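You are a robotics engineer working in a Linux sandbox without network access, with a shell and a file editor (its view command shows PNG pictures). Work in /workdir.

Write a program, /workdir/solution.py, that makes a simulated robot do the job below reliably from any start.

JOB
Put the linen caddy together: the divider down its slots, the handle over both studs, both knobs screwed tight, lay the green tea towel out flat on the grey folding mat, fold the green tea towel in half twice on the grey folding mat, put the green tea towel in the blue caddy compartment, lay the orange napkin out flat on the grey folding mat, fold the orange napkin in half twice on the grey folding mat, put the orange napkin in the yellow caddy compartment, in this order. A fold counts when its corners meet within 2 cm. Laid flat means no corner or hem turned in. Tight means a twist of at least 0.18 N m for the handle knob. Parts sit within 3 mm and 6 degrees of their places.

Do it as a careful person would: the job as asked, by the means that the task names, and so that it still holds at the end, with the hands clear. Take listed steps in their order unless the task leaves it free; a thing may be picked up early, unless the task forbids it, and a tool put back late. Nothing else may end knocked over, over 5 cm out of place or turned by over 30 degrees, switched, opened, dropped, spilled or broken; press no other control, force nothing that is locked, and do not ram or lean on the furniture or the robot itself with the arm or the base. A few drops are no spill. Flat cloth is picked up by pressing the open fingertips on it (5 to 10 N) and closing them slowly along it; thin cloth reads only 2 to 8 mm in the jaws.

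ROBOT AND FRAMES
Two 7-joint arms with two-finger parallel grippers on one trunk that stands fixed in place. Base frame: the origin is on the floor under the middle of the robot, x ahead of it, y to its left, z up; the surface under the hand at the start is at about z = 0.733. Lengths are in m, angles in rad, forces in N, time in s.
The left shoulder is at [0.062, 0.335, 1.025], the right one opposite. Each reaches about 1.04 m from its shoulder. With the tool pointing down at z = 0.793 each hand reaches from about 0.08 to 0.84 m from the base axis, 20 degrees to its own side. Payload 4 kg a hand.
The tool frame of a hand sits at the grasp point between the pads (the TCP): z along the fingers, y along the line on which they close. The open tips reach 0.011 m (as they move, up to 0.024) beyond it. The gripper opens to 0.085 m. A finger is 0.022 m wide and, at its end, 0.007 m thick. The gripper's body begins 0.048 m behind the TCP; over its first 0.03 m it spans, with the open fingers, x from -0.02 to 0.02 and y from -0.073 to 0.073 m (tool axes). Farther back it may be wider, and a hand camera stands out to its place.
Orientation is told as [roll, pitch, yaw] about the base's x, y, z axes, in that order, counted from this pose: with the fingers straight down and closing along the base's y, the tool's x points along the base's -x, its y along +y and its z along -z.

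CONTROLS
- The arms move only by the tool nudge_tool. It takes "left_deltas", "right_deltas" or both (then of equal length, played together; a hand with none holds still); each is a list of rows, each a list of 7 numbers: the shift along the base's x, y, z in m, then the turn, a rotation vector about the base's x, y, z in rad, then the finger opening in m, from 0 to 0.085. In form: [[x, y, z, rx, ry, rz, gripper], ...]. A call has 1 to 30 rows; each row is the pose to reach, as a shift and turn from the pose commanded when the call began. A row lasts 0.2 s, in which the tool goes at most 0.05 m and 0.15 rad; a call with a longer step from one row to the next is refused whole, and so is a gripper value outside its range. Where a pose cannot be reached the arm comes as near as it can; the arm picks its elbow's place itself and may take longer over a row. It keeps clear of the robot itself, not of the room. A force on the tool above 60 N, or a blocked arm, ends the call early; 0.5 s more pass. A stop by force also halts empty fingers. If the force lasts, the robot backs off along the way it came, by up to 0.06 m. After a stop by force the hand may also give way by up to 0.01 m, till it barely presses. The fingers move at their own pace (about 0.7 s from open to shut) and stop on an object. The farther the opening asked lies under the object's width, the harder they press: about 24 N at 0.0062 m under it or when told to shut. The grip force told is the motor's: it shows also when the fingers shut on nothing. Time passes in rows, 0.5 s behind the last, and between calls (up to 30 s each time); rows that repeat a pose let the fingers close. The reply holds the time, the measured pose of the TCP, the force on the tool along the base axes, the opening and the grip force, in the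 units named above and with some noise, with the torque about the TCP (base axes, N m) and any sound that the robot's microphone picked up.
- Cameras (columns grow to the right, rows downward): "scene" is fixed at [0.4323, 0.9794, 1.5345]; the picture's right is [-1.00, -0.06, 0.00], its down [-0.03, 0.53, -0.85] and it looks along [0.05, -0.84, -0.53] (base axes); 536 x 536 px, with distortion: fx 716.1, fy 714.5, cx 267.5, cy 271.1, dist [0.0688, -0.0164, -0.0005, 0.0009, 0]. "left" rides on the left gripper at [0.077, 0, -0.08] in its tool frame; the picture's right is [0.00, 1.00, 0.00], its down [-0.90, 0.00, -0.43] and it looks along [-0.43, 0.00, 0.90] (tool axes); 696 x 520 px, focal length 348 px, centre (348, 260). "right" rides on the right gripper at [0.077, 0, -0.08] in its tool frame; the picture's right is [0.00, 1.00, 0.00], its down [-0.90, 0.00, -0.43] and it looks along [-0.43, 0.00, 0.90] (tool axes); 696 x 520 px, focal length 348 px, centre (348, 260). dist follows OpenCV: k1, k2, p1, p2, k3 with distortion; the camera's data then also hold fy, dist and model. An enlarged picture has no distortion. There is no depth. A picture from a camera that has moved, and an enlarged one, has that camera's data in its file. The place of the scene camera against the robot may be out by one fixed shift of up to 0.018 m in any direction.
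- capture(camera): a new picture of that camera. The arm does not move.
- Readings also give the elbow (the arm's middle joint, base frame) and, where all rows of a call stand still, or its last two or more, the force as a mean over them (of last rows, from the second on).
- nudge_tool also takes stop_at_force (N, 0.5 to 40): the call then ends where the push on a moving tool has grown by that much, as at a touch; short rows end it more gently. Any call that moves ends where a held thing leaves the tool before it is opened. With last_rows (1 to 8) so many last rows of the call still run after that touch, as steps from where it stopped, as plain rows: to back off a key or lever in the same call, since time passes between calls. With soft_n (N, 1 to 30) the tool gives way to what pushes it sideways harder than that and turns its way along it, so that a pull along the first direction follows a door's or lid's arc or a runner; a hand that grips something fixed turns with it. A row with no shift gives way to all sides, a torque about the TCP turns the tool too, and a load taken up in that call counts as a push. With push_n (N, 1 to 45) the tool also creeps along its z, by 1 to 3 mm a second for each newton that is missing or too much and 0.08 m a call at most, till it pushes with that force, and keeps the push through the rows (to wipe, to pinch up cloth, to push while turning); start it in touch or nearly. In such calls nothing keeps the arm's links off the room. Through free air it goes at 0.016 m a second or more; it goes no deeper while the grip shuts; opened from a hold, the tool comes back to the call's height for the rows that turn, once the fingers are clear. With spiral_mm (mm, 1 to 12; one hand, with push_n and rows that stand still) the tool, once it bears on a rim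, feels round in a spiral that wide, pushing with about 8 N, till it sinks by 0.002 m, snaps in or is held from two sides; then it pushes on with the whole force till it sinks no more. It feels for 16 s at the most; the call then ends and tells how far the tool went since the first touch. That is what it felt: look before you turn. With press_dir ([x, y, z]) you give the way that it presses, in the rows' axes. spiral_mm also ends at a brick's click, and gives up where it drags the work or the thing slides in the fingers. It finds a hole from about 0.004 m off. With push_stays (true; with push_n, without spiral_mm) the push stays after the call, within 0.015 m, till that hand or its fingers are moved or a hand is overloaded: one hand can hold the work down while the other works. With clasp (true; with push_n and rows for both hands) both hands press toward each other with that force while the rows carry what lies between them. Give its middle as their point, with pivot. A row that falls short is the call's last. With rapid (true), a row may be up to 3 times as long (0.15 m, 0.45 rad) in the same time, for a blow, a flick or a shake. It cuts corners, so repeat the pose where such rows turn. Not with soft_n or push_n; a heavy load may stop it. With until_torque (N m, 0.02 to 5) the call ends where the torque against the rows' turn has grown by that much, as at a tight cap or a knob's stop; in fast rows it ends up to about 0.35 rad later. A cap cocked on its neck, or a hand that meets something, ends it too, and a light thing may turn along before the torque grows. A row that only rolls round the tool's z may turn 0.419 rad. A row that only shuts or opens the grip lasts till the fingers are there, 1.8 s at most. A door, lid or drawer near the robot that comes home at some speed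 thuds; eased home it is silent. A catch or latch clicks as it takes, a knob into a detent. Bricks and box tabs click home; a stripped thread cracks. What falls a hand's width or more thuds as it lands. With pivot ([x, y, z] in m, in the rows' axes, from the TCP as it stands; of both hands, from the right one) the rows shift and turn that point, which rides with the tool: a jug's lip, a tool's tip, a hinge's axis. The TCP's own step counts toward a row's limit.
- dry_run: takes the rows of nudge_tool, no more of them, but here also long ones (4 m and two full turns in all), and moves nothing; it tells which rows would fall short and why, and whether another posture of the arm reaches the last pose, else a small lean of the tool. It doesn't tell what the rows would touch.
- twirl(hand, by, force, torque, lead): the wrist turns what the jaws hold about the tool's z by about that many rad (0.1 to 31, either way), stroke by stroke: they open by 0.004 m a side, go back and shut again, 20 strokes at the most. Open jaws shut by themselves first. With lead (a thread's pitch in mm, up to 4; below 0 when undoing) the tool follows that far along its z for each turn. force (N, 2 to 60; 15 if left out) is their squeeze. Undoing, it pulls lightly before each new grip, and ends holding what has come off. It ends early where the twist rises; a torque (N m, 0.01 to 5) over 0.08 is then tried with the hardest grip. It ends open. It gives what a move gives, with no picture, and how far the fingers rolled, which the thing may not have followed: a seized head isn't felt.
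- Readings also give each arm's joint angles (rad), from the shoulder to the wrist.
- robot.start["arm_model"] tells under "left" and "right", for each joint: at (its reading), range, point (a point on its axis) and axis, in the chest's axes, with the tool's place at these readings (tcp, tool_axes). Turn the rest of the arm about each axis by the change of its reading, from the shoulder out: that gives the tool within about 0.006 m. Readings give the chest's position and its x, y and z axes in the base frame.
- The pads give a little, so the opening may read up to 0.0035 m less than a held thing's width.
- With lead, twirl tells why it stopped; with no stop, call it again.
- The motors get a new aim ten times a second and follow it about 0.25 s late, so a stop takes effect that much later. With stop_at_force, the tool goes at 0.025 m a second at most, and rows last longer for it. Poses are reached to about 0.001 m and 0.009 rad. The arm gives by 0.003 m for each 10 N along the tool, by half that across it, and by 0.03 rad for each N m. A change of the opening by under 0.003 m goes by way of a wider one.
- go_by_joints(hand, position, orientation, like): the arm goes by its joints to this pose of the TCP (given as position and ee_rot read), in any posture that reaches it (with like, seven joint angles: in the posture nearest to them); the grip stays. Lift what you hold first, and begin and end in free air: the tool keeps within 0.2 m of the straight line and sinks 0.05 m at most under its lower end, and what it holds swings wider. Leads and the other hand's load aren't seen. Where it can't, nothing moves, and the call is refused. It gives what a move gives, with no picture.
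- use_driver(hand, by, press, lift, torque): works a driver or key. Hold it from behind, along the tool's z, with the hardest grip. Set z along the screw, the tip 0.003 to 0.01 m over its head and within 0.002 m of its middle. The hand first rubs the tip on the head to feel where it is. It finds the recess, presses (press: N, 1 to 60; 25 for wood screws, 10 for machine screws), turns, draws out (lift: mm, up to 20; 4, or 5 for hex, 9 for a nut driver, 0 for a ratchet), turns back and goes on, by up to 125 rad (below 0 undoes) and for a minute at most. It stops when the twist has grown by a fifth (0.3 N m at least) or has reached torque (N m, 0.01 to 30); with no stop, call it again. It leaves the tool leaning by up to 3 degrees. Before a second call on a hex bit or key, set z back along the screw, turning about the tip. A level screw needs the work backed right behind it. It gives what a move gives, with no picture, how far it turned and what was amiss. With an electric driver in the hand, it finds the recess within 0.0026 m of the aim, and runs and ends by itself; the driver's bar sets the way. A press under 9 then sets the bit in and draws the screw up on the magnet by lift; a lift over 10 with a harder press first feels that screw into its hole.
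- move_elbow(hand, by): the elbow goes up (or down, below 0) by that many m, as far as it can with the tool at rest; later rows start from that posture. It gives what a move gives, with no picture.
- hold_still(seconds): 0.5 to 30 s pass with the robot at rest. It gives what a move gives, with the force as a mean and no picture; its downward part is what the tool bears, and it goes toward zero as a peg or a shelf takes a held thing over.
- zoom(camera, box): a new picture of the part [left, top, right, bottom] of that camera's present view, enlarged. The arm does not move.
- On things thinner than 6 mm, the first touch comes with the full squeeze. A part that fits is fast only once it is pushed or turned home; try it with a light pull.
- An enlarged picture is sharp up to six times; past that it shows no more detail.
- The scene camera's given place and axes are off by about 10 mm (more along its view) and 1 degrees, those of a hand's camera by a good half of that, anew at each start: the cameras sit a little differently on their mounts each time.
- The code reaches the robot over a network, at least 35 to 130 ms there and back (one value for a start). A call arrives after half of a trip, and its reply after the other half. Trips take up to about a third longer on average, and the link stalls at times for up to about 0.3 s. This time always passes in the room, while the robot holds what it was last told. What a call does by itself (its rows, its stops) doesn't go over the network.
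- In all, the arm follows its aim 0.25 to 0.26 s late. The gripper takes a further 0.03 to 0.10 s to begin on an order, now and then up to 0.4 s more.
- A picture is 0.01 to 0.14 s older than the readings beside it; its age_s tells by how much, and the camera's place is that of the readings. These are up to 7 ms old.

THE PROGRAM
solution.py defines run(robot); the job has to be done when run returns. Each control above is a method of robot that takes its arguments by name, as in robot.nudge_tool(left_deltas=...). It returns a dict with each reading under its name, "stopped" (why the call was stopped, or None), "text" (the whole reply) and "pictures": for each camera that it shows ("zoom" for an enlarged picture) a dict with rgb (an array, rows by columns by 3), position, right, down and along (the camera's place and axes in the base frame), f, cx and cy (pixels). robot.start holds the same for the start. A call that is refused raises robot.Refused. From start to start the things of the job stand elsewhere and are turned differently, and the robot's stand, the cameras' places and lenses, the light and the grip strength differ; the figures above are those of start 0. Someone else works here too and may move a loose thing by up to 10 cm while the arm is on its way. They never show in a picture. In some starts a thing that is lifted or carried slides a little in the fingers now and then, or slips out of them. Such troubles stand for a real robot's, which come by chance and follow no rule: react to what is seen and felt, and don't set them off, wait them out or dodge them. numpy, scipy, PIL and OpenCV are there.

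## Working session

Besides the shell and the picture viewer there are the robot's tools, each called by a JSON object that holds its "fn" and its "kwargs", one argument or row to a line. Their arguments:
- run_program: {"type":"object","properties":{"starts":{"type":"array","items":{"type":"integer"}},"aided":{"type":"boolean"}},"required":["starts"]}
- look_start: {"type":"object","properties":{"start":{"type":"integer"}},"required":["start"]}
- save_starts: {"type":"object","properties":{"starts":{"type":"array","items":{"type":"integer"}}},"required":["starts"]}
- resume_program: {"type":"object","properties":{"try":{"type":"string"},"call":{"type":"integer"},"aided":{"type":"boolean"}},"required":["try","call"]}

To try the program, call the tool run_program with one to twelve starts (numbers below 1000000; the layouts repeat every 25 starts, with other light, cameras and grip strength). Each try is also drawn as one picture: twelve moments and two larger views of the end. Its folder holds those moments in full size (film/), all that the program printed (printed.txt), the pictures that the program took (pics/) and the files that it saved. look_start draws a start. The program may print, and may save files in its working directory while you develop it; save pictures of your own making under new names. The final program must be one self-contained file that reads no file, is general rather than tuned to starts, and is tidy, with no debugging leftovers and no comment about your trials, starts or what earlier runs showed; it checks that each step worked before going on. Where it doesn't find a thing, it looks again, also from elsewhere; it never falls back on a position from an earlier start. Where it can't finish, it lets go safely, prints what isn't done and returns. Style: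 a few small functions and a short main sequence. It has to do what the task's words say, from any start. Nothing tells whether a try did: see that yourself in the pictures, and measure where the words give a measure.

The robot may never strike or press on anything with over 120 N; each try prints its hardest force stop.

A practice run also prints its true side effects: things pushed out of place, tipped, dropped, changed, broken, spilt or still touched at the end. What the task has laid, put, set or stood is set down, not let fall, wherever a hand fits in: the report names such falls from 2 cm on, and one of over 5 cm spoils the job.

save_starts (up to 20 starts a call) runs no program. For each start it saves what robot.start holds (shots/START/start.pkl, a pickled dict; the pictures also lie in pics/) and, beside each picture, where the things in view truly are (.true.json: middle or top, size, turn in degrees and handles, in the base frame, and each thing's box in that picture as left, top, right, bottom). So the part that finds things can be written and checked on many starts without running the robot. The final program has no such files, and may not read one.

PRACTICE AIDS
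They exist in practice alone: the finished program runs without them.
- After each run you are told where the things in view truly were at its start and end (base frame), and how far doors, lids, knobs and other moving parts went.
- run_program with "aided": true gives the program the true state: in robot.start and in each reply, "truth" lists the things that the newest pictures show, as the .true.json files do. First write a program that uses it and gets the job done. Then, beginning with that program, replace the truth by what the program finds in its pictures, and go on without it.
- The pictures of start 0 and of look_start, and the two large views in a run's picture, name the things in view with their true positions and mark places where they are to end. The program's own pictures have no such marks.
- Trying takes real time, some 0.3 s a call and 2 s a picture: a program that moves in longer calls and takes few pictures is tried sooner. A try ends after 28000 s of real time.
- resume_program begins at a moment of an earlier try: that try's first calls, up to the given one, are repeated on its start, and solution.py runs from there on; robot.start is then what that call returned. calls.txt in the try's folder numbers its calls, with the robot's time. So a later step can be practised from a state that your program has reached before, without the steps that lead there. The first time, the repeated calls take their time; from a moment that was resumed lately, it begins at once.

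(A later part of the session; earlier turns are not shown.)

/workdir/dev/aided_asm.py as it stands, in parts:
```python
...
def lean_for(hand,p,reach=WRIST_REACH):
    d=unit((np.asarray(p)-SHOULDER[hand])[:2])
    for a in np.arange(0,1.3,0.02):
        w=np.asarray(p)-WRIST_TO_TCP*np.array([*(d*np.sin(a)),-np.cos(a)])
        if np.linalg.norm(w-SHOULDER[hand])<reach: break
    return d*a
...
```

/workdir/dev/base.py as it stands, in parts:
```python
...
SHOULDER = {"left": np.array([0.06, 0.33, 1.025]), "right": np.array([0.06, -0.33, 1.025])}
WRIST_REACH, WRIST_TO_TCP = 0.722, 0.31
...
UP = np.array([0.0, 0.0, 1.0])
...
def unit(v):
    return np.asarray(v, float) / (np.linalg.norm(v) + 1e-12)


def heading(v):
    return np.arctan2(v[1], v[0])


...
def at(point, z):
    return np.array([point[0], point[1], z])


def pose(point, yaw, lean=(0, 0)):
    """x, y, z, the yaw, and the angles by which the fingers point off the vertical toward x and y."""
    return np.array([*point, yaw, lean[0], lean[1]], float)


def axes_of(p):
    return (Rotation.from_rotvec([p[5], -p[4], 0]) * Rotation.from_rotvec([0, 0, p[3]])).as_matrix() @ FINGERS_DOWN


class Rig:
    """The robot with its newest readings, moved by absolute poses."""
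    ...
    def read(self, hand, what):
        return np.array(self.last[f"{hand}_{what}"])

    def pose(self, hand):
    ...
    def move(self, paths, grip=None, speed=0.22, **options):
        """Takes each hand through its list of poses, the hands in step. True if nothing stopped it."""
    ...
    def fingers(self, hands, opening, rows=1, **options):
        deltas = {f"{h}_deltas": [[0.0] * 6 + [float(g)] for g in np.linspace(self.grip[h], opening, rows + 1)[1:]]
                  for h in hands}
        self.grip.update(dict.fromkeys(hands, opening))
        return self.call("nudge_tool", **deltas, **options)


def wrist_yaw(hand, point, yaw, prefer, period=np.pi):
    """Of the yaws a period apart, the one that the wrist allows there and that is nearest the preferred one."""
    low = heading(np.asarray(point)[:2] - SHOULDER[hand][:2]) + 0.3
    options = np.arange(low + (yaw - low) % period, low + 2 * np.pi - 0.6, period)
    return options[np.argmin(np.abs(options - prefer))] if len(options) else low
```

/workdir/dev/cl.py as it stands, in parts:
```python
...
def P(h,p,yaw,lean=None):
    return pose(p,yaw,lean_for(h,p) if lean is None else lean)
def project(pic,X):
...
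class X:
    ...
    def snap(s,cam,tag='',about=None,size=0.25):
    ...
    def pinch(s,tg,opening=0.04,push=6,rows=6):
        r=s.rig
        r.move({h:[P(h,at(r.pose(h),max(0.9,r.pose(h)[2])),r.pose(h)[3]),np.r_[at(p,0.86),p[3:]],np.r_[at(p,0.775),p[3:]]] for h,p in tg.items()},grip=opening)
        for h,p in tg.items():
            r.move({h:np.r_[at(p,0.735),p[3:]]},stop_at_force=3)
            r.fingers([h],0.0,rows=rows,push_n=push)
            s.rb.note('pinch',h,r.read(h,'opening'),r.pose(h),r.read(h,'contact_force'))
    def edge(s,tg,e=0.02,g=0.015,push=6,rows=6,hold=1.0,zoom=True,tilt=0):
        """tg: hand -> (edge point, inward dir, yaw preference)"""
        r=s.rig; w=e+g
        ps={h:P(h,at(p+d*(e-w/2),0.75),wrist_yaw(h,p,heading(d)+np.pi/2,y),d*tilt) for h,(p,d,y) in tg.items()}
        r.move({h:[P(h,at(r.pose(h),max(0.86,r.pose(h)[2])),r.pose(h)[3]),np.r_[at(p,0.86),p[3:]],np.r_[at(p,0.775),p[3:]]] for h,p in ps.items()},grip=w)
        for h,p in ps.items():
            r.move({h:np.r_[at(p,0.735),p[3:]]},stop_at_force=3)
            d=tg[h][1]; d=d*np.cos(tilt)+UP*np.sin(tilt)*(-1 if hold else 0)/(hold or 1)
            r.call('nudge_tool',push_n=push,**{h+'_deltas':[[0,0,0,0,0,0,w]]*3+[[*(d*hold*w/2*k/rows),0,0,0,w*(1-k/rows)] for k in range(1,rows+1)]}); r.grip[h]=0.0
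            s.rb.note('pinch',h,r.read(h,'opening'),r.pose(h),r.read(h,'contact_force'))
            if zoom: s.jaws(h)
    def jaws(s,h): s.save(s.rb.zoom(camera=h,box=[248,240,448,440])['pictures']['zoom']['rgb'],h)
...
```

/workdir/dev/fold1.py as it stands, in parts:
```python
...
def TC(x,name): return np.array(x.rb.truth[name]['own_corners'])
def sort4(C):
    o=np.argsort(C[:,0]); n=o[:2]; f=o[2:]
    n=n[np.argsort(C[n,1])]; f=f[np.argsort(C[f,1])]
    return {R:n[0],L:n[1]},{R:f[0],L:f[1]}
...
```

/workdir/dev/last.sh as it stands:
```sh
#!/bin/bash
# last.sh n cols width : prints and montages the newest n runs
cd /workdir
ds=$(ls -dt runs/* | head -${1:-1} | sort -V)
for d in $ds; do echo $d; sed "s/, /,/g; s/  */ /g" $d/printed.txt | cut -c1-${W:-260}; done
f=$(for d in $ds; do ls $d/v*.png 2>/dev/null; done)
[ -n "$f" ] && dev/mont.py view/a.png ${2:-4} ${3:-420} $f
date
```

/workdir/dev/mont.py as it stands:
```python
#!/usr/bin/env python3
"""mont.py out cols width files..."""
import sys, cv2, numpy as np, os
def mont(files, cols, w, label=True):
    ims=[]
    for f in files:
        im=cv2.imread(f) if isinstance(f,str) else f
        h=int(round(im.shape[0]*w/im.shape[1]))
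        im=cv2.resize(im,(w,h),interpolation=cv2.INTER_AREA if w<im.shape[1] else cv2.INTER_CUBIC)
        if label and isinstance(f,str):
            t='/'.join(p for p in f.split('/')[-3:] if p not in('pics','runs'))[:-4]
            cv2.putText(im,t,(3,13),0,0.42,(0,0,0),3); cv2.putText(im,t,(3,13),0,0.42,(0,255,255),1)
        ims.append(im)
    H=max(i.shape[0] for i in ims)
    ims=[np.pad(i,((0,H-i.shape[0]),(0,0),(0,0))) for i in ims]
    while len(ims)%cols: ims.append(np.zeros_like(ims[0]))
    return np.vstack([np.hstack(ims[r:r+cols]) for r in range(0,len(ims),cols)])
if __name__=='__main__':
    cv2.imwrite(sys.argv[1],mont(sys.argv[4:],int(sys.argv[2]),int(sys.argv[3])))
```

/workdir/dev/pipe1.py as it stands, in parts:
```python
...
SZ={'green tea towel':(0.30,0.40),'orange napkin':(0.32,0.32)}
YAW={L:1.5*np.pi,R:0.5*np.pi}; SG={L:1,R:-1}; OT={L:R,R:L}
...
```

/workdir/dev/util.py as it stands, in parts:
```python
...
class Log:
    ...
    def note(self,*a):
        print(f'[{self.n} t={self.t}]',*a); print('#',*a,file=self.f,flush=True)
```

View /workdir/view/a.png

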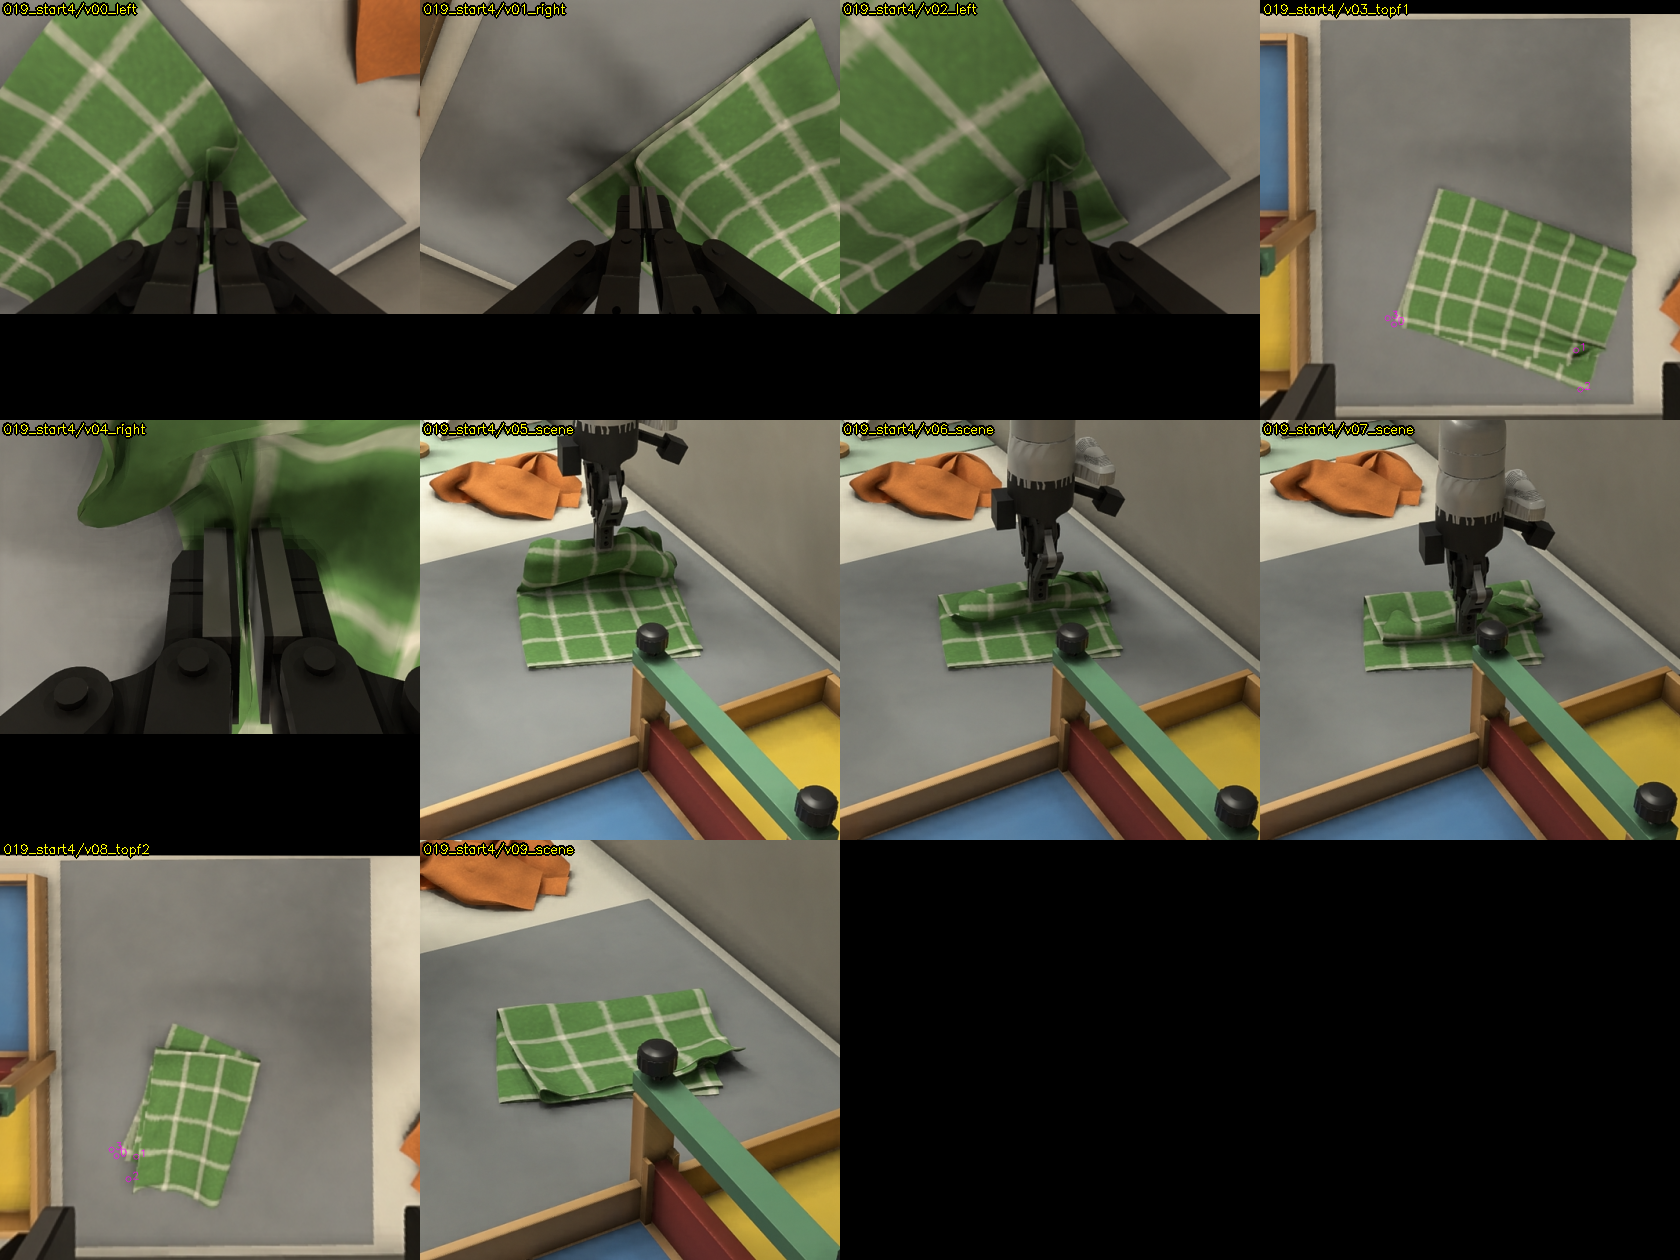

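```bash
cd /workdir; cat >> dev/fold1.py <<'E'
def iron(x,tg,z=0.7615):
    rig=x.rig
    Y={h:wrist_yaw(h,p,heading(b)+np.pi/2,YAW[h]) for h,(p,b) in tg.items()}
    rig.move({h:[P(h,at(rig.pose(h),max(0.83,rig.pose(h)[2])),rig.pose(h)[3]),P(h,at(p+b*0.06,0.82),Y[h]),P(h,at(p+b*0.06,0.77),Y[h])] for h,(p,b) in tg.items()},grip=0.0)
    rig.move({h:[P(h,at(p+b*0.05,z),Y[h]),P(h,at(p+b*0.008,z),Y[h]),P(h,at(p+b*0.008,z-0.005),Y[h])] for h,(p,b) in tg.items()},speed=0.04)
    rig.move({h:rig.pose(h)+[0,0,0.05,0,0,0] for h in tg})
def fold1b(x,name,back=True,arc=((0.1,0.13),(0.3,0.33),(0.5,0.5),(0.7,0.36),(0.87,0.18))):
    rig,rb=x.rig,x.rb
    C=TC(x,name); iN,iF=sort4(C); t=unit(at(C[iF[L]]-C[iF[R]],0)); u=-np.cross(UP,t)
    if back: iN,iF,u=iF,iN,-u
    N={h:C[iN[h]] for h in iN}; F={h:C[iF[h]] for h in iN}
    b={h:unit(u-SG[h]*t) for h in (L,R)}; b2={h:unit(-u-SG[h]*t) for h in (L,R)}
    x.edge({h:(N[h]-b[h]*max(0,N[h][2]-0.745),b[h],YAW[h]) for h in (L,R)},e=0.03,g=0.012,tilt=0.05,zoom=False)
    paths={}; Y={}
    for h in (L,R):
        a=rig.pose(h); e=F[h]+b2[h]*0.03; D=np.linalg.norm((e-a[:3])[:2]); y=Y[h]=wrist_yaw(h,e,heading(b2[h])+np.pi/2,YAW[h])
        paths[h]=[P(h,at(a[:2]+(e[:2]-a[:2])*s,0.762+v*D),a[3]+(y-a[3])*min(1,s*1.25)) for s,v in arc]
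    rig.move({h:p[:3] for h,p in paths.items()},speed=0.12); x.snap('scene',about=x.m,size=0.3); rb.note('apex',TC(x,name).tolist())
    rig.move({h:p[3:] for h,p in paths.items()},speed=0.12)
    x.snap('scene',about=x.m,size=0.3); C=TC(x,name); rb.note('mid',C.tolist())
    rig.move({h:[P(h,at(C[iF[h]]+b2[h]*0.03-u*s,z),Y[h]) for s,z in((0,0.766),)] for h in (L,R)},speed=0.08)
    x.snap(L); C=TC(x,name); rb.note('held',C.tolist())
    rig.fingers([L,R],0.04)
    rig.move({h:rig.pose(h)+[0,0,0.05,0,0,0] for h in (L,R)})
    return x.top(name,'f1')
def fold2_mid(x,name,h=R,w=0.07,frac=0.45):
    rig,rb=x.rig,x.rb
    C=TC(x,name); o=np.argsort(C[:,1]); A=C[o[:2]].mean(0); B=C[o[2:]].mean(0); c=np.array(rb.truth[name]['centre'])
    d=unit(at(A-B,0)); n=np.cross(UP,d); n=n*np.sign(n@(c-A)); p=(A+B)/2+n*SZ[name][1]/2*frac
    y=wrist_yaw(h,p,heading(d)+np.pi/2,2*np.pi)
    x.pinch({h:P(h,at(p,0.75),y)},w,rows=8); x.jaws(h); x.snap('scene',about=p,size=0.25)
    rig.move({h:P(h,at(p-d*0.08,0.90),y)},speed=0.1); x.snap('scene',about=at(p,0.8),size=0.25); rb.note('hang',TC(x,name).tolist())
    rig.move({h:[P(h,at(p+d*s,z),y) for s,z in((-0.06,0.872),(0.01,0.845))]},speed=0.1); x.snap('scene',about=p,size=0.25)
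    rig.move({h:[P(h,at(p+d*s,z),y) for s,z in((0.07,0.80),(0.11,0.77))]},speed=0.1); x.snap('scene',about=p,size=0.25); rb.note('down',TC(x,name).tolist())
    rig.fingers([h],0.05)
    rig.move({h:rig.pose(h)+[0,0,0.06,0,0,0]})
    x.top(name,'f2'); x.snap('scene',about=p,size=0.2)
E
cat > solution.py <<'E'
import sys; sys.path.insert(0,'/workdir/dev')
from fold1 import *; from util import *
def run(robot):
    rb=Log(robot); rig=Rig(rb); rb.capture(camera='scene'); x=X(rig,rb,rb.truth['grey folding mat']['top'])
    name='green tea towel'
    C=TC(x,name); iN,iF=sort4(C); t=unit(at(C[iF[L]]-C[iF[R]],0)); u=-np.cross(UP,t)
    iron(x,{h:(C[iN[h]]-unit(u-SG[h]*t)*max(0,C[iN[h]][2]-0.742),unit(u-SG[h]*t)) for h in (L,R)})
    x.snap('scene',about=x.m,size=0.3); rb.note('ironed',TC(x,name).tolist())
    fold1b(x,name); fold2_mid(x,name)
    print(time.time()-rb.t0,' '*3000)
E
```

```text
(no output)
```

{"fn": "resume_program", "kwargs": {
  "try": "018_start4",
  "call": 103,
  "aided": true
}}

```text
start 4: the program ran to its end; ended at 264 s after 48 calls; force stops 0; side effects: none; picture: runs/020_start4/film.png
truly, at the start (base frame, m): caddy divider middle [0.607, -0.256, 0.761], turned 86.0 degrees; caddy handle middle [0.525, -0.199, 0.741], turned -83.0 degrees; handle knob middle [0.325, -0.331, 0.744], turned -94.0 degrees; handle knob middle [0.415, -0.331, 0.744], turned 4.0 degrees; green tea towel middle [0.407, 0.102, 0.747], its own corners [[0.407, 0.204, 0.731], [0.355, 0.132, 0.732], [0.487, -0.01, 0.734], [0.545, 0.071, 0.732]], 29% lying open; grey folding mat top [0.55, -0.185, 0.733], turned -90.0 degrees; blue caddy compartment top [0.429, -0.545, 0.736], turned -90.0 degrees; orange napkin middle [0.68, 0.177,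 0.747], its own corners [[0.723, 0.195, 0.731], [0.762, 0.117, 0.742], [0.734, 0.135, 0.746], [0.599, 0.295, 0.731]], 30% lying open; yellow caddy compartment top [0.672, -0.545, 0.736], turned -90.0 degrees; fountain tower middle [0.49, 0.378, 0.797], turned -90.0 degrees; linen caddy middle [0.54, -0.545, 0.805], turned -90.0 degrees; fountain auger middle [0.585, 0.398, 0.819], turned -90.0 degrees; peg stand middle [0.585, 0.398, 0.741], turned -90.0 degrees; small tier middle [0.375, 0.393, 0.743], turned -90.0 degrees
truly, at the end (base frame, m): caddy divider middle [0.56, -0.544, 0.764], turned 90.0 degrees; caddy handle middle [0.56, -0.546, 0.858], turned -90.0 degrees; handle knob middle [0.56, -0.662, 0.883], turned 86.0 degrees; handle knob middle [0.559, -0.428, 0.883], turned -169.0 degrees; green tea towel middle [0.386, -0.247, 0.744], its own corners [[0.435, -0.247, 0.734], [0.344, -0.074, 0.746], [0.463, -0.351, 0.735], [0.336, -0.298, 0.739]], 40% lying open; grey folding mat top [0.55, -0.185, 0.733], turned -90.0 degrees; blue caddy compartment top [0.428, -0.545, 0.736], turned -90.0 degrees; orange napkin middle [0.68, 0.177, 0.747], its own corners [[0.723, 0.195, 0.731], [0.762, 0.117, 0.742], [0.734, 0.135, 0.746], [0.599, 0.295, 0.731]], 30% lying open; yellow caddy compartment top [0.671, -0.545, 0.736], turned -90.0 degrees; fountain tower middle [0.49, 0.378, 0.797], turned -90.0 degrees; small tier middle [0.375, 0.393, 0.743], turned -90.0 degrees; fountain auger middle [0.585, 0.398, 0.819], turned -90.0 degrees; peg stand middle [0.585, 0.398, 0.741], turned -90.0 degrees; medium tier middle [0.475, 0.483, 0.743], turned -90.0 degrees; fountain crown middle [0.35, 0.498, 0.742], turned -90.0 degrees
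```

```bash
cd /workdir; dev/last.sh 1 4 400
```

```text
runs/020_start4
[6 t=194.1] ironed [[0.318,-0.267,0.756],[0.341,0.003,0.746],[0.744,-0.007,0.735],[0.715,-0.301,0.734]]
[9 t=201.9] pinch left 0.0 [ 0.6801 -0.025 0.8244 5.2409 -0.0266 -0.0318] [-0.3 -0.5 0.2]
[11 t=209.4] pinch right 0.0017 [ 0.6876 -0.2783 0.7583 0.7112 -0.0218 0.0406] [ 1.2 -1.8 6.3]
[14 t=212.3] apex [[0.309,-0.267,0.756],[0.348,0.003,0.746],[0.659,-0.161,0.736],[0.512,-0.255,0.91]]
[17 t=214.5] mid [[0.309,-0.267,0.756],[0.348,0.003,0.746],[0.613,-0.186,0.735],[0.38,-0.248,0.802]]
[19 t=216.2] held [[0.291,-0.262,0.756],[0.347,0.004,0.746],[0.573,-0.202,0.734],[0.33,-0.239,0.746]]
[25 t=230.4] f1 [[0.291,-0.262,0.756],[0.347,0.004,0.746],[0.573,-0.202,0.735],[0.323,-0.246,0.748]] 0.56 0.767 {}
[29 t=245.0] pinch right 0.003 [ 0.4492 -0.24 0.7597 5.5062 0.005 -0.0021] [-0.7 0.6 5.6]
[35 t=247.6] hang [[0.476,-0.181,0.755],[0.354,-0.056,0.746],[0.569,-0.223,0.813],[0.449,-0.204,0.811]]
[41 t=251.6] down [[0.433,-0.248,0.734],[0.344,-0.074,0.746],[0.459,-0.35,0.736],[0.337,-0.299,0.74]]
[46 t=264.1] f2 [[0.435,-0.247,0.734],[0.344,-0.074,0.746],[0.463,-0.351,0.735],[0.336,-0.298,0.739]] 0.4 0.778 {}
92.2619469165802 
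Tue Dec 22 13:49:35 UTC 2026
```

View /workdir/view/a.png

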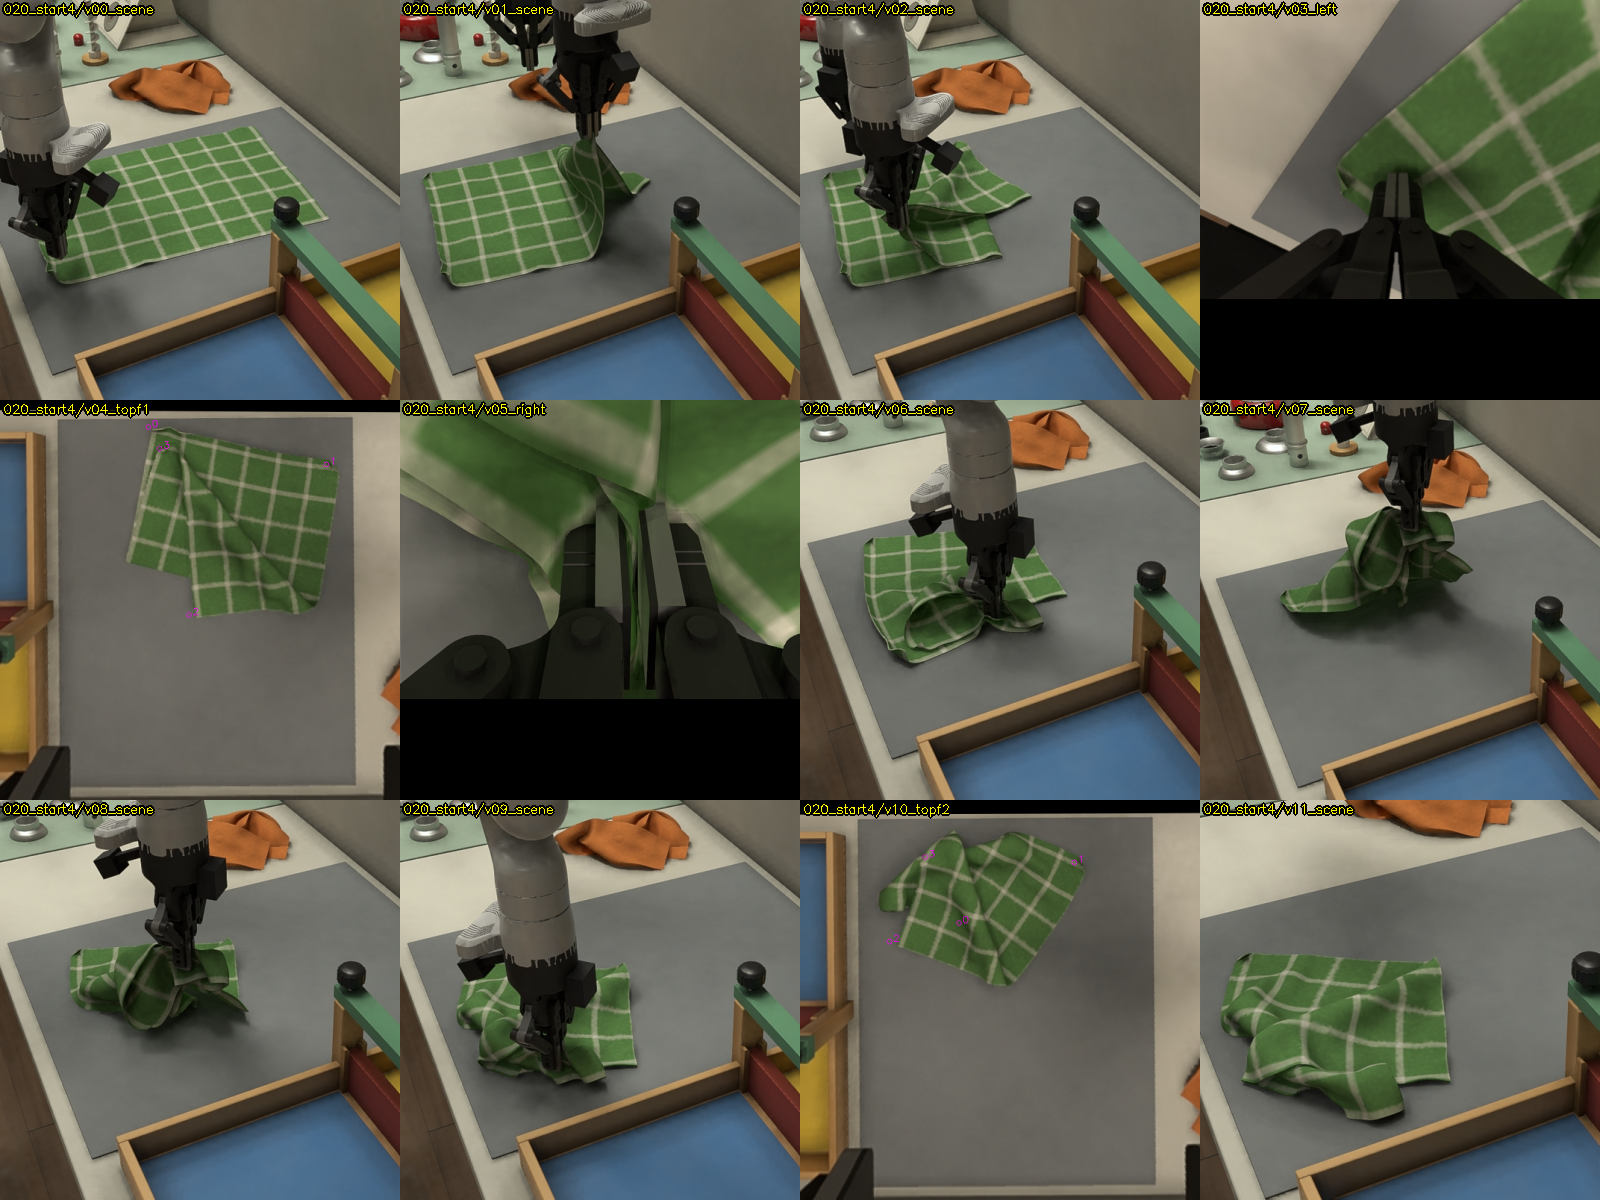

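```bash
cd /workdir; cat >> dev/base.py <<'E'


def within_reach(hand, point, yaw, lean=(0, 0), way=None):
    """The pose, leaning as little more as the arm's reach asks: along the way given, or to and from the shoulder."""
    way = unit((np.asarray(point) - SHOULDER[hand])[:2] if way is None else way[:2])
    for more in sorted(np.arange(-1.2, 1.2, 0.02), key=abs):
        p = pose(point, yaw, np.asarray(lean)[:2] + more * way)
        if 0.27 < np.linalg.norm(p[:3] - WRIST_TO_TCP * axes_of(p)[:, 2] - SHOULDER[hand]) < WRIST_REACH:
            return p
    return pose(point, yaw, lean)
E
python - <<'E'
s=open('/workdir/dev/cl.py').read()
s=s.replace("return pose(p,yaw,lean_for(h,p) if lean is None else lean)","return within_reach(h,p,yaw,(0,0) if lean is None else lean)")
s=s.replace("ps={h:P(h,at(p+d*(e-w/2),0.75),wrist_yaw(h,p,heading(d)+np.pi/2,y),d*tilt) for","ps={h:within_reach(h,at(p+d*(e-w/2),0.78),wrist_yaw(h,p,heading(d)+np.pi/2,y),d*tilt,np.cross(UP,d)) for")
s=s.replace("r.pose(h)[3]),np.r_[at(p,0.86),p[3:]],np.r_[at(p,0.775),p[3:]]] for h,p in ps.items()}","r.pose(h)[3]),P(h,at(p,0.86),p[3],p[4:]),np.r_[at(p,0.775),p[3:]]] for h,p in ps.items()}")
open('/workdir/dev/cl.py','w').write(s)
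E
cat > solution.py <<'E'
import sys; sys.path.insert(0,'/workdir/dev')
from fold1 import *; from util import *
def run(robot):
    rb=Log(robot); rig=Rig(rb); rb.capture(camera='scene'); x=X(rig,rb,rb.truth['grey folding mat']['top'])
    name='green tea towel'
    fold1b(x,name); fold2_mid(x,name)
    print(time.time()-rb.t0,' '*3000)
E
```

```text
(no output)
```

{"fn": "resume_program", "kwargs": {
  "try": "018_start4",
  "call": 103,
  "aided": true
}}

```text
start 4: the program ran to its end; ended at 259 s after 44 calls; force stops 0; side effects: none; picture: runs/021_start4/film.png
truly, at the start (base frame, m): caddy divider middle [0.607, -0.256, 0.761], turned 86.0 degrees; caddy handle middle [0.525, -0.199, 0.741], turned -83.0 degrees; handle knob middle [0.325, -0.331, 0.744], turned -94.0 degrees; handle knob middle [0.415, -0.331, 0.744], turned 4.0 degrees; green tea towel middle [0.407, 0.102, 0.747], its own corners [[0.407, 0.204, 0.731], [0.355, 0.132, 0.732], [0.487, -0.01, 0.734], [0.545, 0.071, 0.732]], 29% lying open; grey folding mat top [0.55, -0.185, 0.733], turned -90.0 degrees; blue caddy compartment top [0.429, -0.545, 0.736], turned -90.0 degrees; orange napkin middle [0.68, 0.177, 0.747], its own corners [[0.723, 0.195, 0.731], [0.762, 0.117, 0.742], [0.734, 0.135, 0.746], [0.599, 0.295, 0.731]], 30% lying open; yellow caddy compartment top [0.672, -0.545, 0.736], turned -90.0 degrees; fountain tower middle [0.49, 0.378, 0.797], turned -90.0 degrees; linen caddy middle [0.54, -0.545, 0.805], turned -90.0 degrees; fountain auger middle [0.585, 0.398, 0.819], turned -90.0 degrees; peg stand middle [0.585, 0.398, 0.741], turned -90.0 degrees; small tier middle [0.375, 0.393, 0.743], turned -90.0 degrees
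truly, at the end (base frame, m): caddy divider middle [0.56, -0.544, 0.764], turned 90.0 degrees; caddy handle middle [0.56, -0.546, 0.858], turned -90.0 degrees; handle knob middle [0.56, -0.662, 0.883], turned 86.0 degrees; handle knob middle [0.559, -0.428, 0.883], turned -169.0 degrees; green tea towel middle [0.432, -0.192, 0.743], its own corners [[0.339, -0.142, 0.735], [0.36, -0.11, 0.749], [0.373, -0.115, 0.754], [0.386, -0.161, 0.74]], 23% lying open; grey folding mat top [0.55, -0.185, 0.733], turned -90.0 degrees; blue caddy compartment top [0.428, -0.545, 0.736], turned -90.0 degrees; orange napkin middle [0.68, 0.177, 0.747], its own corners [[0.723, 0.195, 0.731], [0.762, 0.117, 0.742], [0.734, 0.135, 0.746], [0.599, 0.295, 0.731]], 30% lying open; yellow caddy compartment top [0.671, -0.545, 0.736], turned -90.0 degrees; fountain tower middle [0.49, 0.378, 0.797], turned -90.0 degrees; small tier middle [0.375, 0.393, 0.743], turned -90.0 degrees; fountain auger middle [0.585, 0.398, 0.819], turned -90.0 degrees; peg stand middle [0.585, 0.398, 0.741], turned -90.0 degrees; medium tier middle [0.475, 0.483, 0.743], turned -90.0 degrees; fountain crown middle [0.35, 0.498, 0.742], turned -90.0 degrees
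```

```bash
cd /workdir; dev/last.sh 1 4 400
```

```text
runs/021_start4
[5 t=198.4] pinch left 0.0015 [ 0.7234 -0.0243 0.7597 5.4026 0.0805 -0.1736] [1.4 0. 6.8]
[7 t=202.5] pinch right 0.0015 [ 0.699 -0.2797 0.7583 0.684 -0.0269 0.0361] [ 1.6 -0.7 7.4]
[10 t=205.2] apex [[0.332,-0.259,0.759],[0.351,0.004,0.744],[0.542,-0.023,0.914],[0.523,-0.254,0.909]]
[13 t=207.5] mid [[0.332,-0.259,0.759],[0.351,0.004,0.744],[0.408,-0.024,0.803],[0.394,-0.246,0.799]]
[15 t=209.2] held [[0.329,-0.257,0.759],[0.351,0.004,0.744],[0.37,-0.018,0.74],[0.351,-0.235,0.742]]
[21 t=223.4] f1 [[0.328,-0.258,0.758],[0.351,0.005,0.744],[0.36,-0.003,0.751],[0.348,-0.246,0.745]] 0.51 0.758 {}
[25 t=239.1] pinch right 0.0029 [ 0.436 -0.1312 0.7591 6.2152 0.0034 0.0058] [0. 0. 6.5]
[31 t=241.7] hang [[0.345,-0.082,0.747],[0.362,-0.033,0.747],[0.382,-0.033,0.755],[0.381,-0.074,0.762]]
[37 t=245.6] down [[0.339,-0.142,0.734],[0.36,-0.111,0.75],[0.374,-0.115,0.754],[0.386,-0.161,0.74]]
[42 t=258.9] f2 [[0.339,-0.142,0.735],[0.36,-0.11,0.749],[0.373,-0.115,0.754],[0.386,-0.161,0.74]] 0.23 0.779 {}
72.96862196922302 
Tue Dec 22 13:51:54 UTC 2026
```

View /workdir/view/a.png

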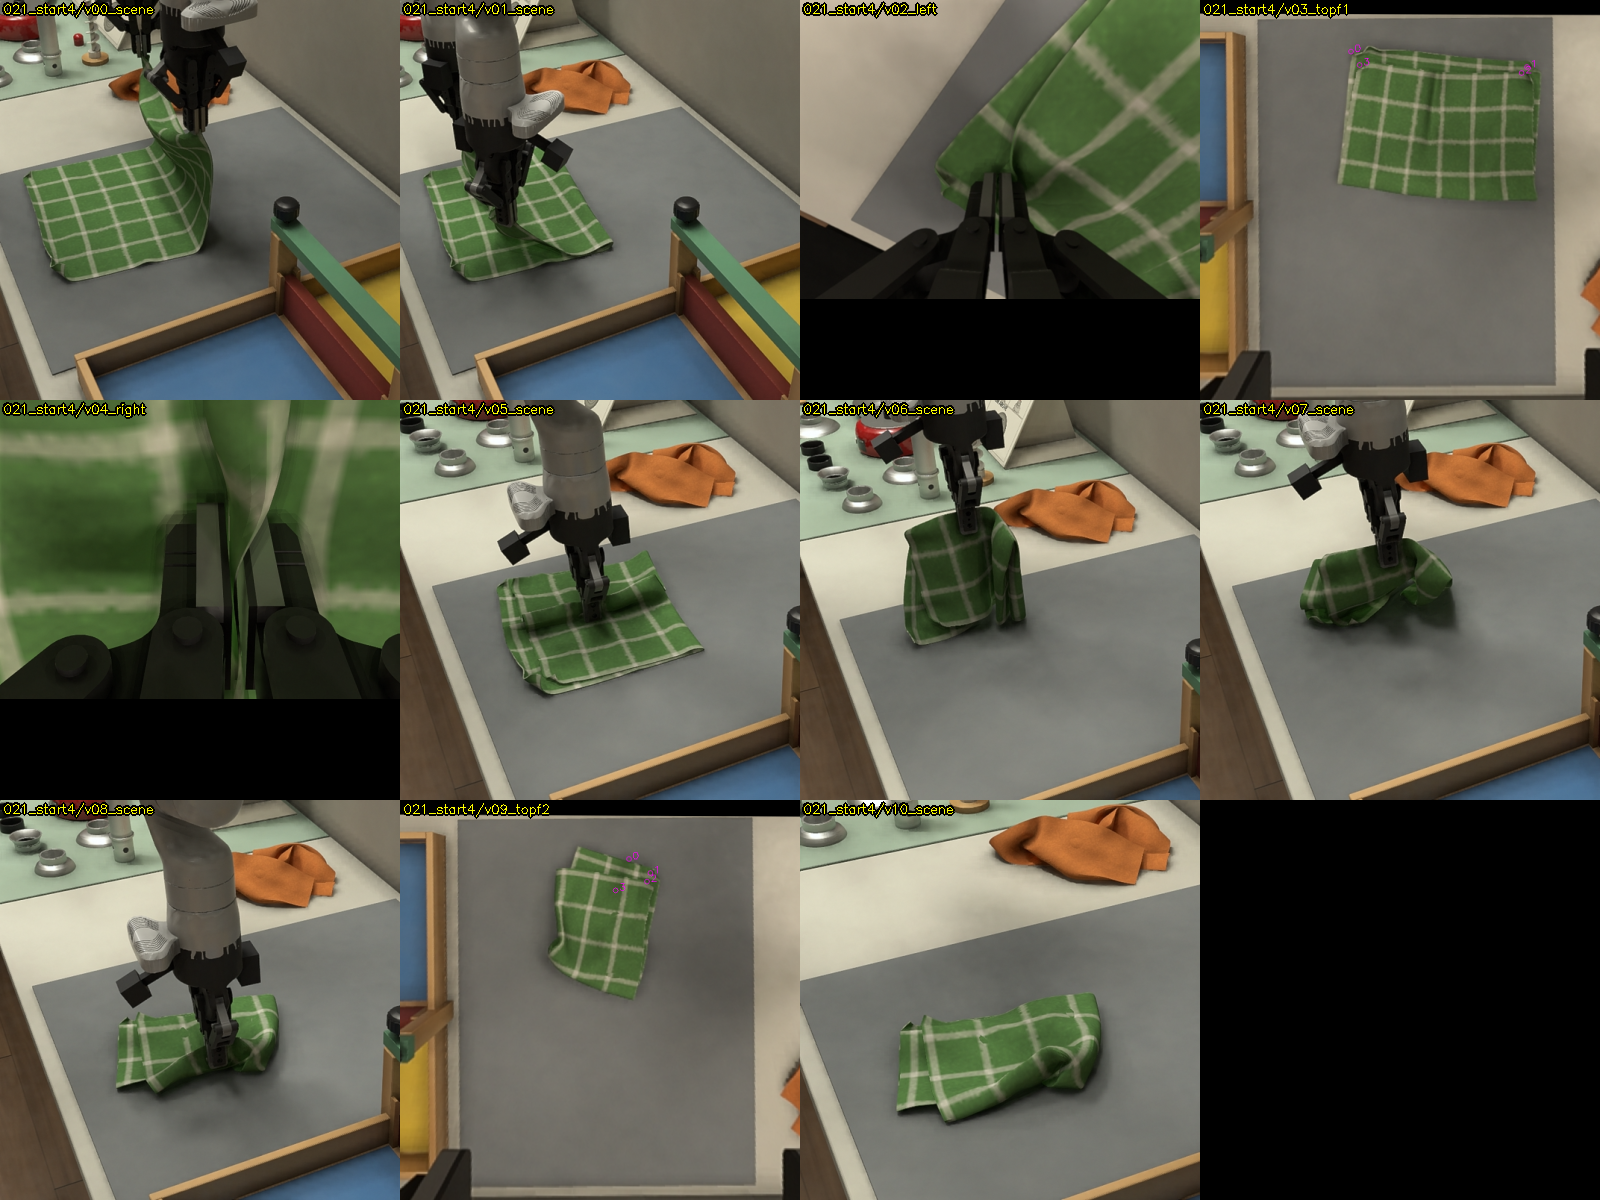

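```bash
cd /workdir
cat >> dev/fold1.py <<'E'
ARC=((0.1,0.13),(0.3,0.33),(0.5,0.48),(0.7,0.40),(0.87,0.24))
def strip(x,name,src):
    C=TC(x,name); o=np.argsort(C[:,1]); i={R:o[:2],L:o[2:]}; A=C[i[src]].mean(0); B=C[i[OT[src]]].mean(0); c=np.array(x.rb.truth[name]['centre'])
    d=unit(at(B-A,0)); n=np.cross(UP,d); n=n*np.sign(n@(c-A))
    return A,B,d,n,i[OT[src]]
def fold2_one(x,name,frac=0.4,e=0.04,h=R,src=L,lean=0.0):
    rig,rb=x.rig,x.rb
    A,B,d,n,iB=strip(x,name,src); w=SZ[name][1]/2; A=A-d*0.01
    p=A+n*w*frac
    x.edge({h:(p,d,np.pi)},e=e,g=0.015,tilt=0.04)
    a=rig.pose(h); q=B+n*w*frac-d*(e-0.018); D=np.linalg.norm((q-a[:3])[:2])
    path=[P(h,at(a[:2]+(q[:2]-a[:2])*s,0.764+v*D),a[3],-d*lean*s) for s,v in ARC]
    rig.move({h:path[:3]},speed=0.1)
    x.snap('scene',about=q,size=0.25); rb.note('top',TC(x,name).tolist())
    rig.move({h:path[3:]},speed=0.1)
    x.snap('scene',about=q,size=0.25); C=TC(x,name); rb.note('mid',C.tolist()); q=q+C[iB].mean(0)-B
    rig.move({h:P(h,at(q,0.770),a[3],-d*lean)},speed=0.08)
    x.snap('scene',about=q,size=0.25); rb.note('end',TC(x,name).tolist())
    rig.fingers([h],0.05)
    rig.move({h:rig.pose(h)+[0,0,0.05,0,0,0]})
    x.top(name,'f2'); x.snap('scene',about=q,size=0.2)
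E
cat > solution.py <<'E'
import sys; sys.path.insert(0,'/workdir/dev')
from fold1 import *; from util import *
def run(robot):
    rb=Log(robot); rig=Rig(rb); rb.capture(camera='scene'); x=X(rig,rb,rb.truth['grey folding mat']['top'])
    name='green tea towel'
    fold2_one(x,name)
    print(time.time()-rb.t0,' '*3000)
E
```

```text
(no output)
```

{"fn": "resume_program", "kwargs": {
  "try": "021_start4",
  "call": 124,
  "aided": true
}}

```text
start 4: the program ran to its end; ended at 247 s after 20 calls; force stops 0; side effects: none; picture: runs/022_start4/film.png
truly, at the start (base frame, m): caddy divider middle [0.607, -0.256, 0.761], turned 86.0 degrees; caddy handle middle [0.525, -0.199, 0.741], turned -83.0 degrees; handle knob middle [0.325, -0.331, 0.744], turned -94.0 degrees; handle knob middle [0.415, -0.331, 0.744], turned 4.0 degrees; green tea towel middle [0.407, 0.102, 0.747], its own corners [[0.407, 0.204, 0.731], [0.355, 0.132, 0.732], [0.487, -0.01, 0.734], [0.545, 0.071, 0.732]], 29% lying open; grey folding mat top [0.55, -0.185, 0.733], turned -90.0 degrees; blue caddy compartment top [0.429, -0.545, 0.736], turned -90.0 degrees; orange napkin middle [0.68, 0.177, 0.747], its own corners [[0.723, 0.195, 0.731], [0.762, 0.117, 0.742], [0.734, 0.135, 0.746], [0.599, 0.295, 0.731]], 30% lying open; yellow caddy compartment top [0.672, -0.545, 0.736], turned -90.0 degrees; fountain tower middle [0.49, 0.378, 0.797], turned -90.0 degrees; linen caddy middle [0.54, -0.545, 0.805], turned -90.0 degrees; fountain auger middle [0.585, 0.398, 0.819], turned -90.0 degrees; peg stand middle [0.585, 0.398, 0.741], turned -90.0 degrees; small tier middle [0.375, 0.393, 0.743], turned -90.0 degrees
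truly, at the end (base frame, m): caddy divider middle [0.56, -0.544, 0.764], turned 90.0 degrees; caddy handle middle [0.56, -0.546, 0.858], turned -90.0 degrees; handle knob middle [0.56, -0.662, 0.883], turned 86.0 degrees; handle knob middle [0.559, -0.428, 0.883], turned -169.0 degrees; green tea towel middle [0.427, -0.208, 0.74], its own corners [[0.325, -0.262, 0.759], [0.342, -0.211, 0.751], [0.341, -0.276, 0.737], [0.348, -0.252, 0.743]], 25% lying open; grey folding mat top [0.55, -0.185, 0.733], turned -90.0 degrees; blue caddy compartment top [0.428, -0.545, 0.736], turned -90.0 degrees; orange napkin middle [0.68, 0.177, 0.747], its own corners [[0.723, 0.195, 0.731], [0.762, 0.117, 0.742], [0.734, 0.135, 0.746], [0.599, 0.295, 0.731]], 30% lying open; yellow caddy compartment top [0.671, -0.545, 0.736], turned -90.0 degrees; fountain tower middle [0.49, 0.378, 0.797], turned -90.0 degrees; small tier middle [0.375, 0.393, 0.743], turned -90.0 degrees; fountain auger middle [0.585, 0.398, 0.819], turned -90.0 degrees; peg stand middle [0.585, 0.398, 0.741], turned -90.0 degrees; medium tier middle [0.475, 0.483, 0.743], turned -90.0 degrees; fountain crown middle [0.35, 0.498, 0.742], turned -90.0 degrees
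```

```bash
cd /workdir; dev/last.sh 1 3 400
```

```text
runs/022_start4
[4 t=233.0] pinch right 0.0046 [ 0.4316 -0.0324 0.7591 3.0719 0.0047 -0.0334] [0.1 1.5 5.3]
[8 t=235.2] top [[0.328,-0.262,0.759],[0.35,-0.119,0.81],[0.355,-0.111,0.843],[0.349,-0.25,0.745]]
[11 t=236.9] mid [[0.328,-0.262,0.759],[0.349,-0.185,0.771],[0.355,-0.182,0.805],[0.349,-0.25,0.744]]
[14 t=238.4] end [[0.326,-0.262,0.759],[0.346,-0.209,0.751],[0.351,-0.212,0.764],[0.348,-0.251,0.744]]
[18 t=246.3] f2 [[0.325,-0.262,0.759],[0.342,-0.211,0.751],[0.341,-0.276,0.737],[0.348,-0.252,0.743]] 0.25 0.763 {}
27.118937730789185 
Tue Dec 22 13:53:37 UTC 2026
```

View /workdir/view/a.png

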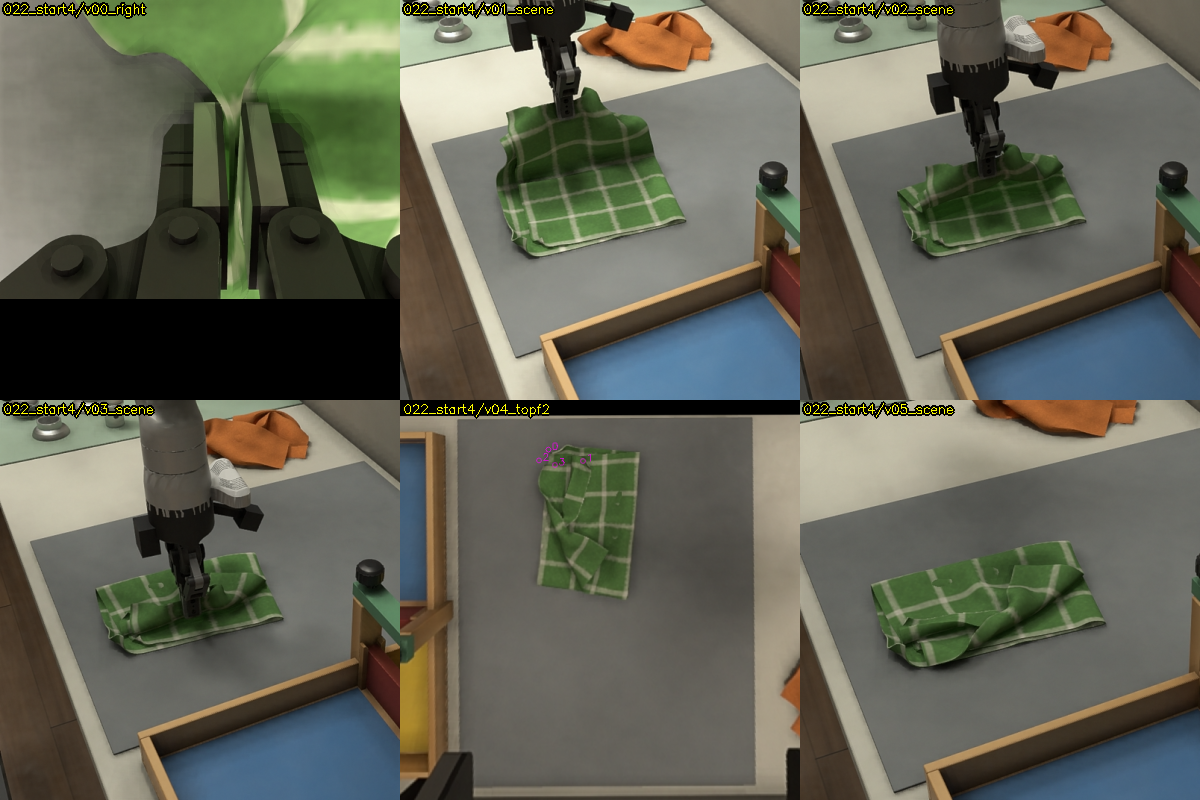

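```bash
cd /workdir
cat >> dev/fold1.py <<'E'
def fold2_two(x,name,src=L,e=0.032,short=0.012,apart=0.22):
    rig,rb=x.rig,x.rb
    A,B,d,n,iB=strip(x,name,src); w=SZ[name][1]/2-0.005; A=A-d*0.008-n*0.008
    s={L:1,R:-1}; N={L:A,R:A+n*w}; F={L:B,R:B+n*w}
    b={h:unit(d+s[h]*n) for h in s}; b2={h:unit(-d+s[h]*n) for h in s}; Y0={L:0,R:np.pi}
    rig.move({R:P(R,at(F[R],0.95),np.pi)})
    x.edge({L:(N[L],b[L],Y0[L])},e=e,g=0.012,tilt=0.05)
    a=rig.pose(L); rig.move({L:pose(a[:3]+[0,0,0.006],a[3],n[:2]*0.4)})
    x.edge({R:(N[R],b[R],Y0[R])},e=e,g=0.012,tilt=0.05); x.snap('scene',about=A,size=0.25)
    paths={}; Y={}
    for h in (L,R):
        a=rig.pose(h); q=F[h]+b2[h]*(e-short); D=np.linalg.norm((q-a[:3])[:2]); y=Y[h]=a[3]-s[h]*np.pi/2*0.9
        q=F[h]+b2[h]*e+d*short
        paths[h]=[P(h,at(a[:2]+(q[:2]-a[:2])*u,0.764+v*D),a[3]+(y-a[3])*min(1,u*1.25),n*s[h]*apart) for u,v in ARC+((1,0.03),)]
    rig.move({h:p[:3] for h,p in paths.items()},speed=0.1); x.snap('scene',about=B,size=0.25); rb.note('apex',TC(x,name).tolist())
    rig.move({h:p[3:] for h,p in paths.items()},speed=0.1); x.snap('scene',about=B,size=0.25); rb.note('end',TC(x,name).tolist())
    rig.fingers([L,R],0.04)
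    rig.move({h:rig.pose(h)+[0,0,0.05,0,0,0] for h in (L,R)})
    rig.move({R:P(R,at(F[R]+n*0.05,0.95),np.pi)})
    x.top(name,'f2'); x.snap('scene',about=B,size=0.2)
E
sed -i 's/fold2_one(x,name)/fold2_two(x,name)/' solution.py
```

```text
(no output)
```

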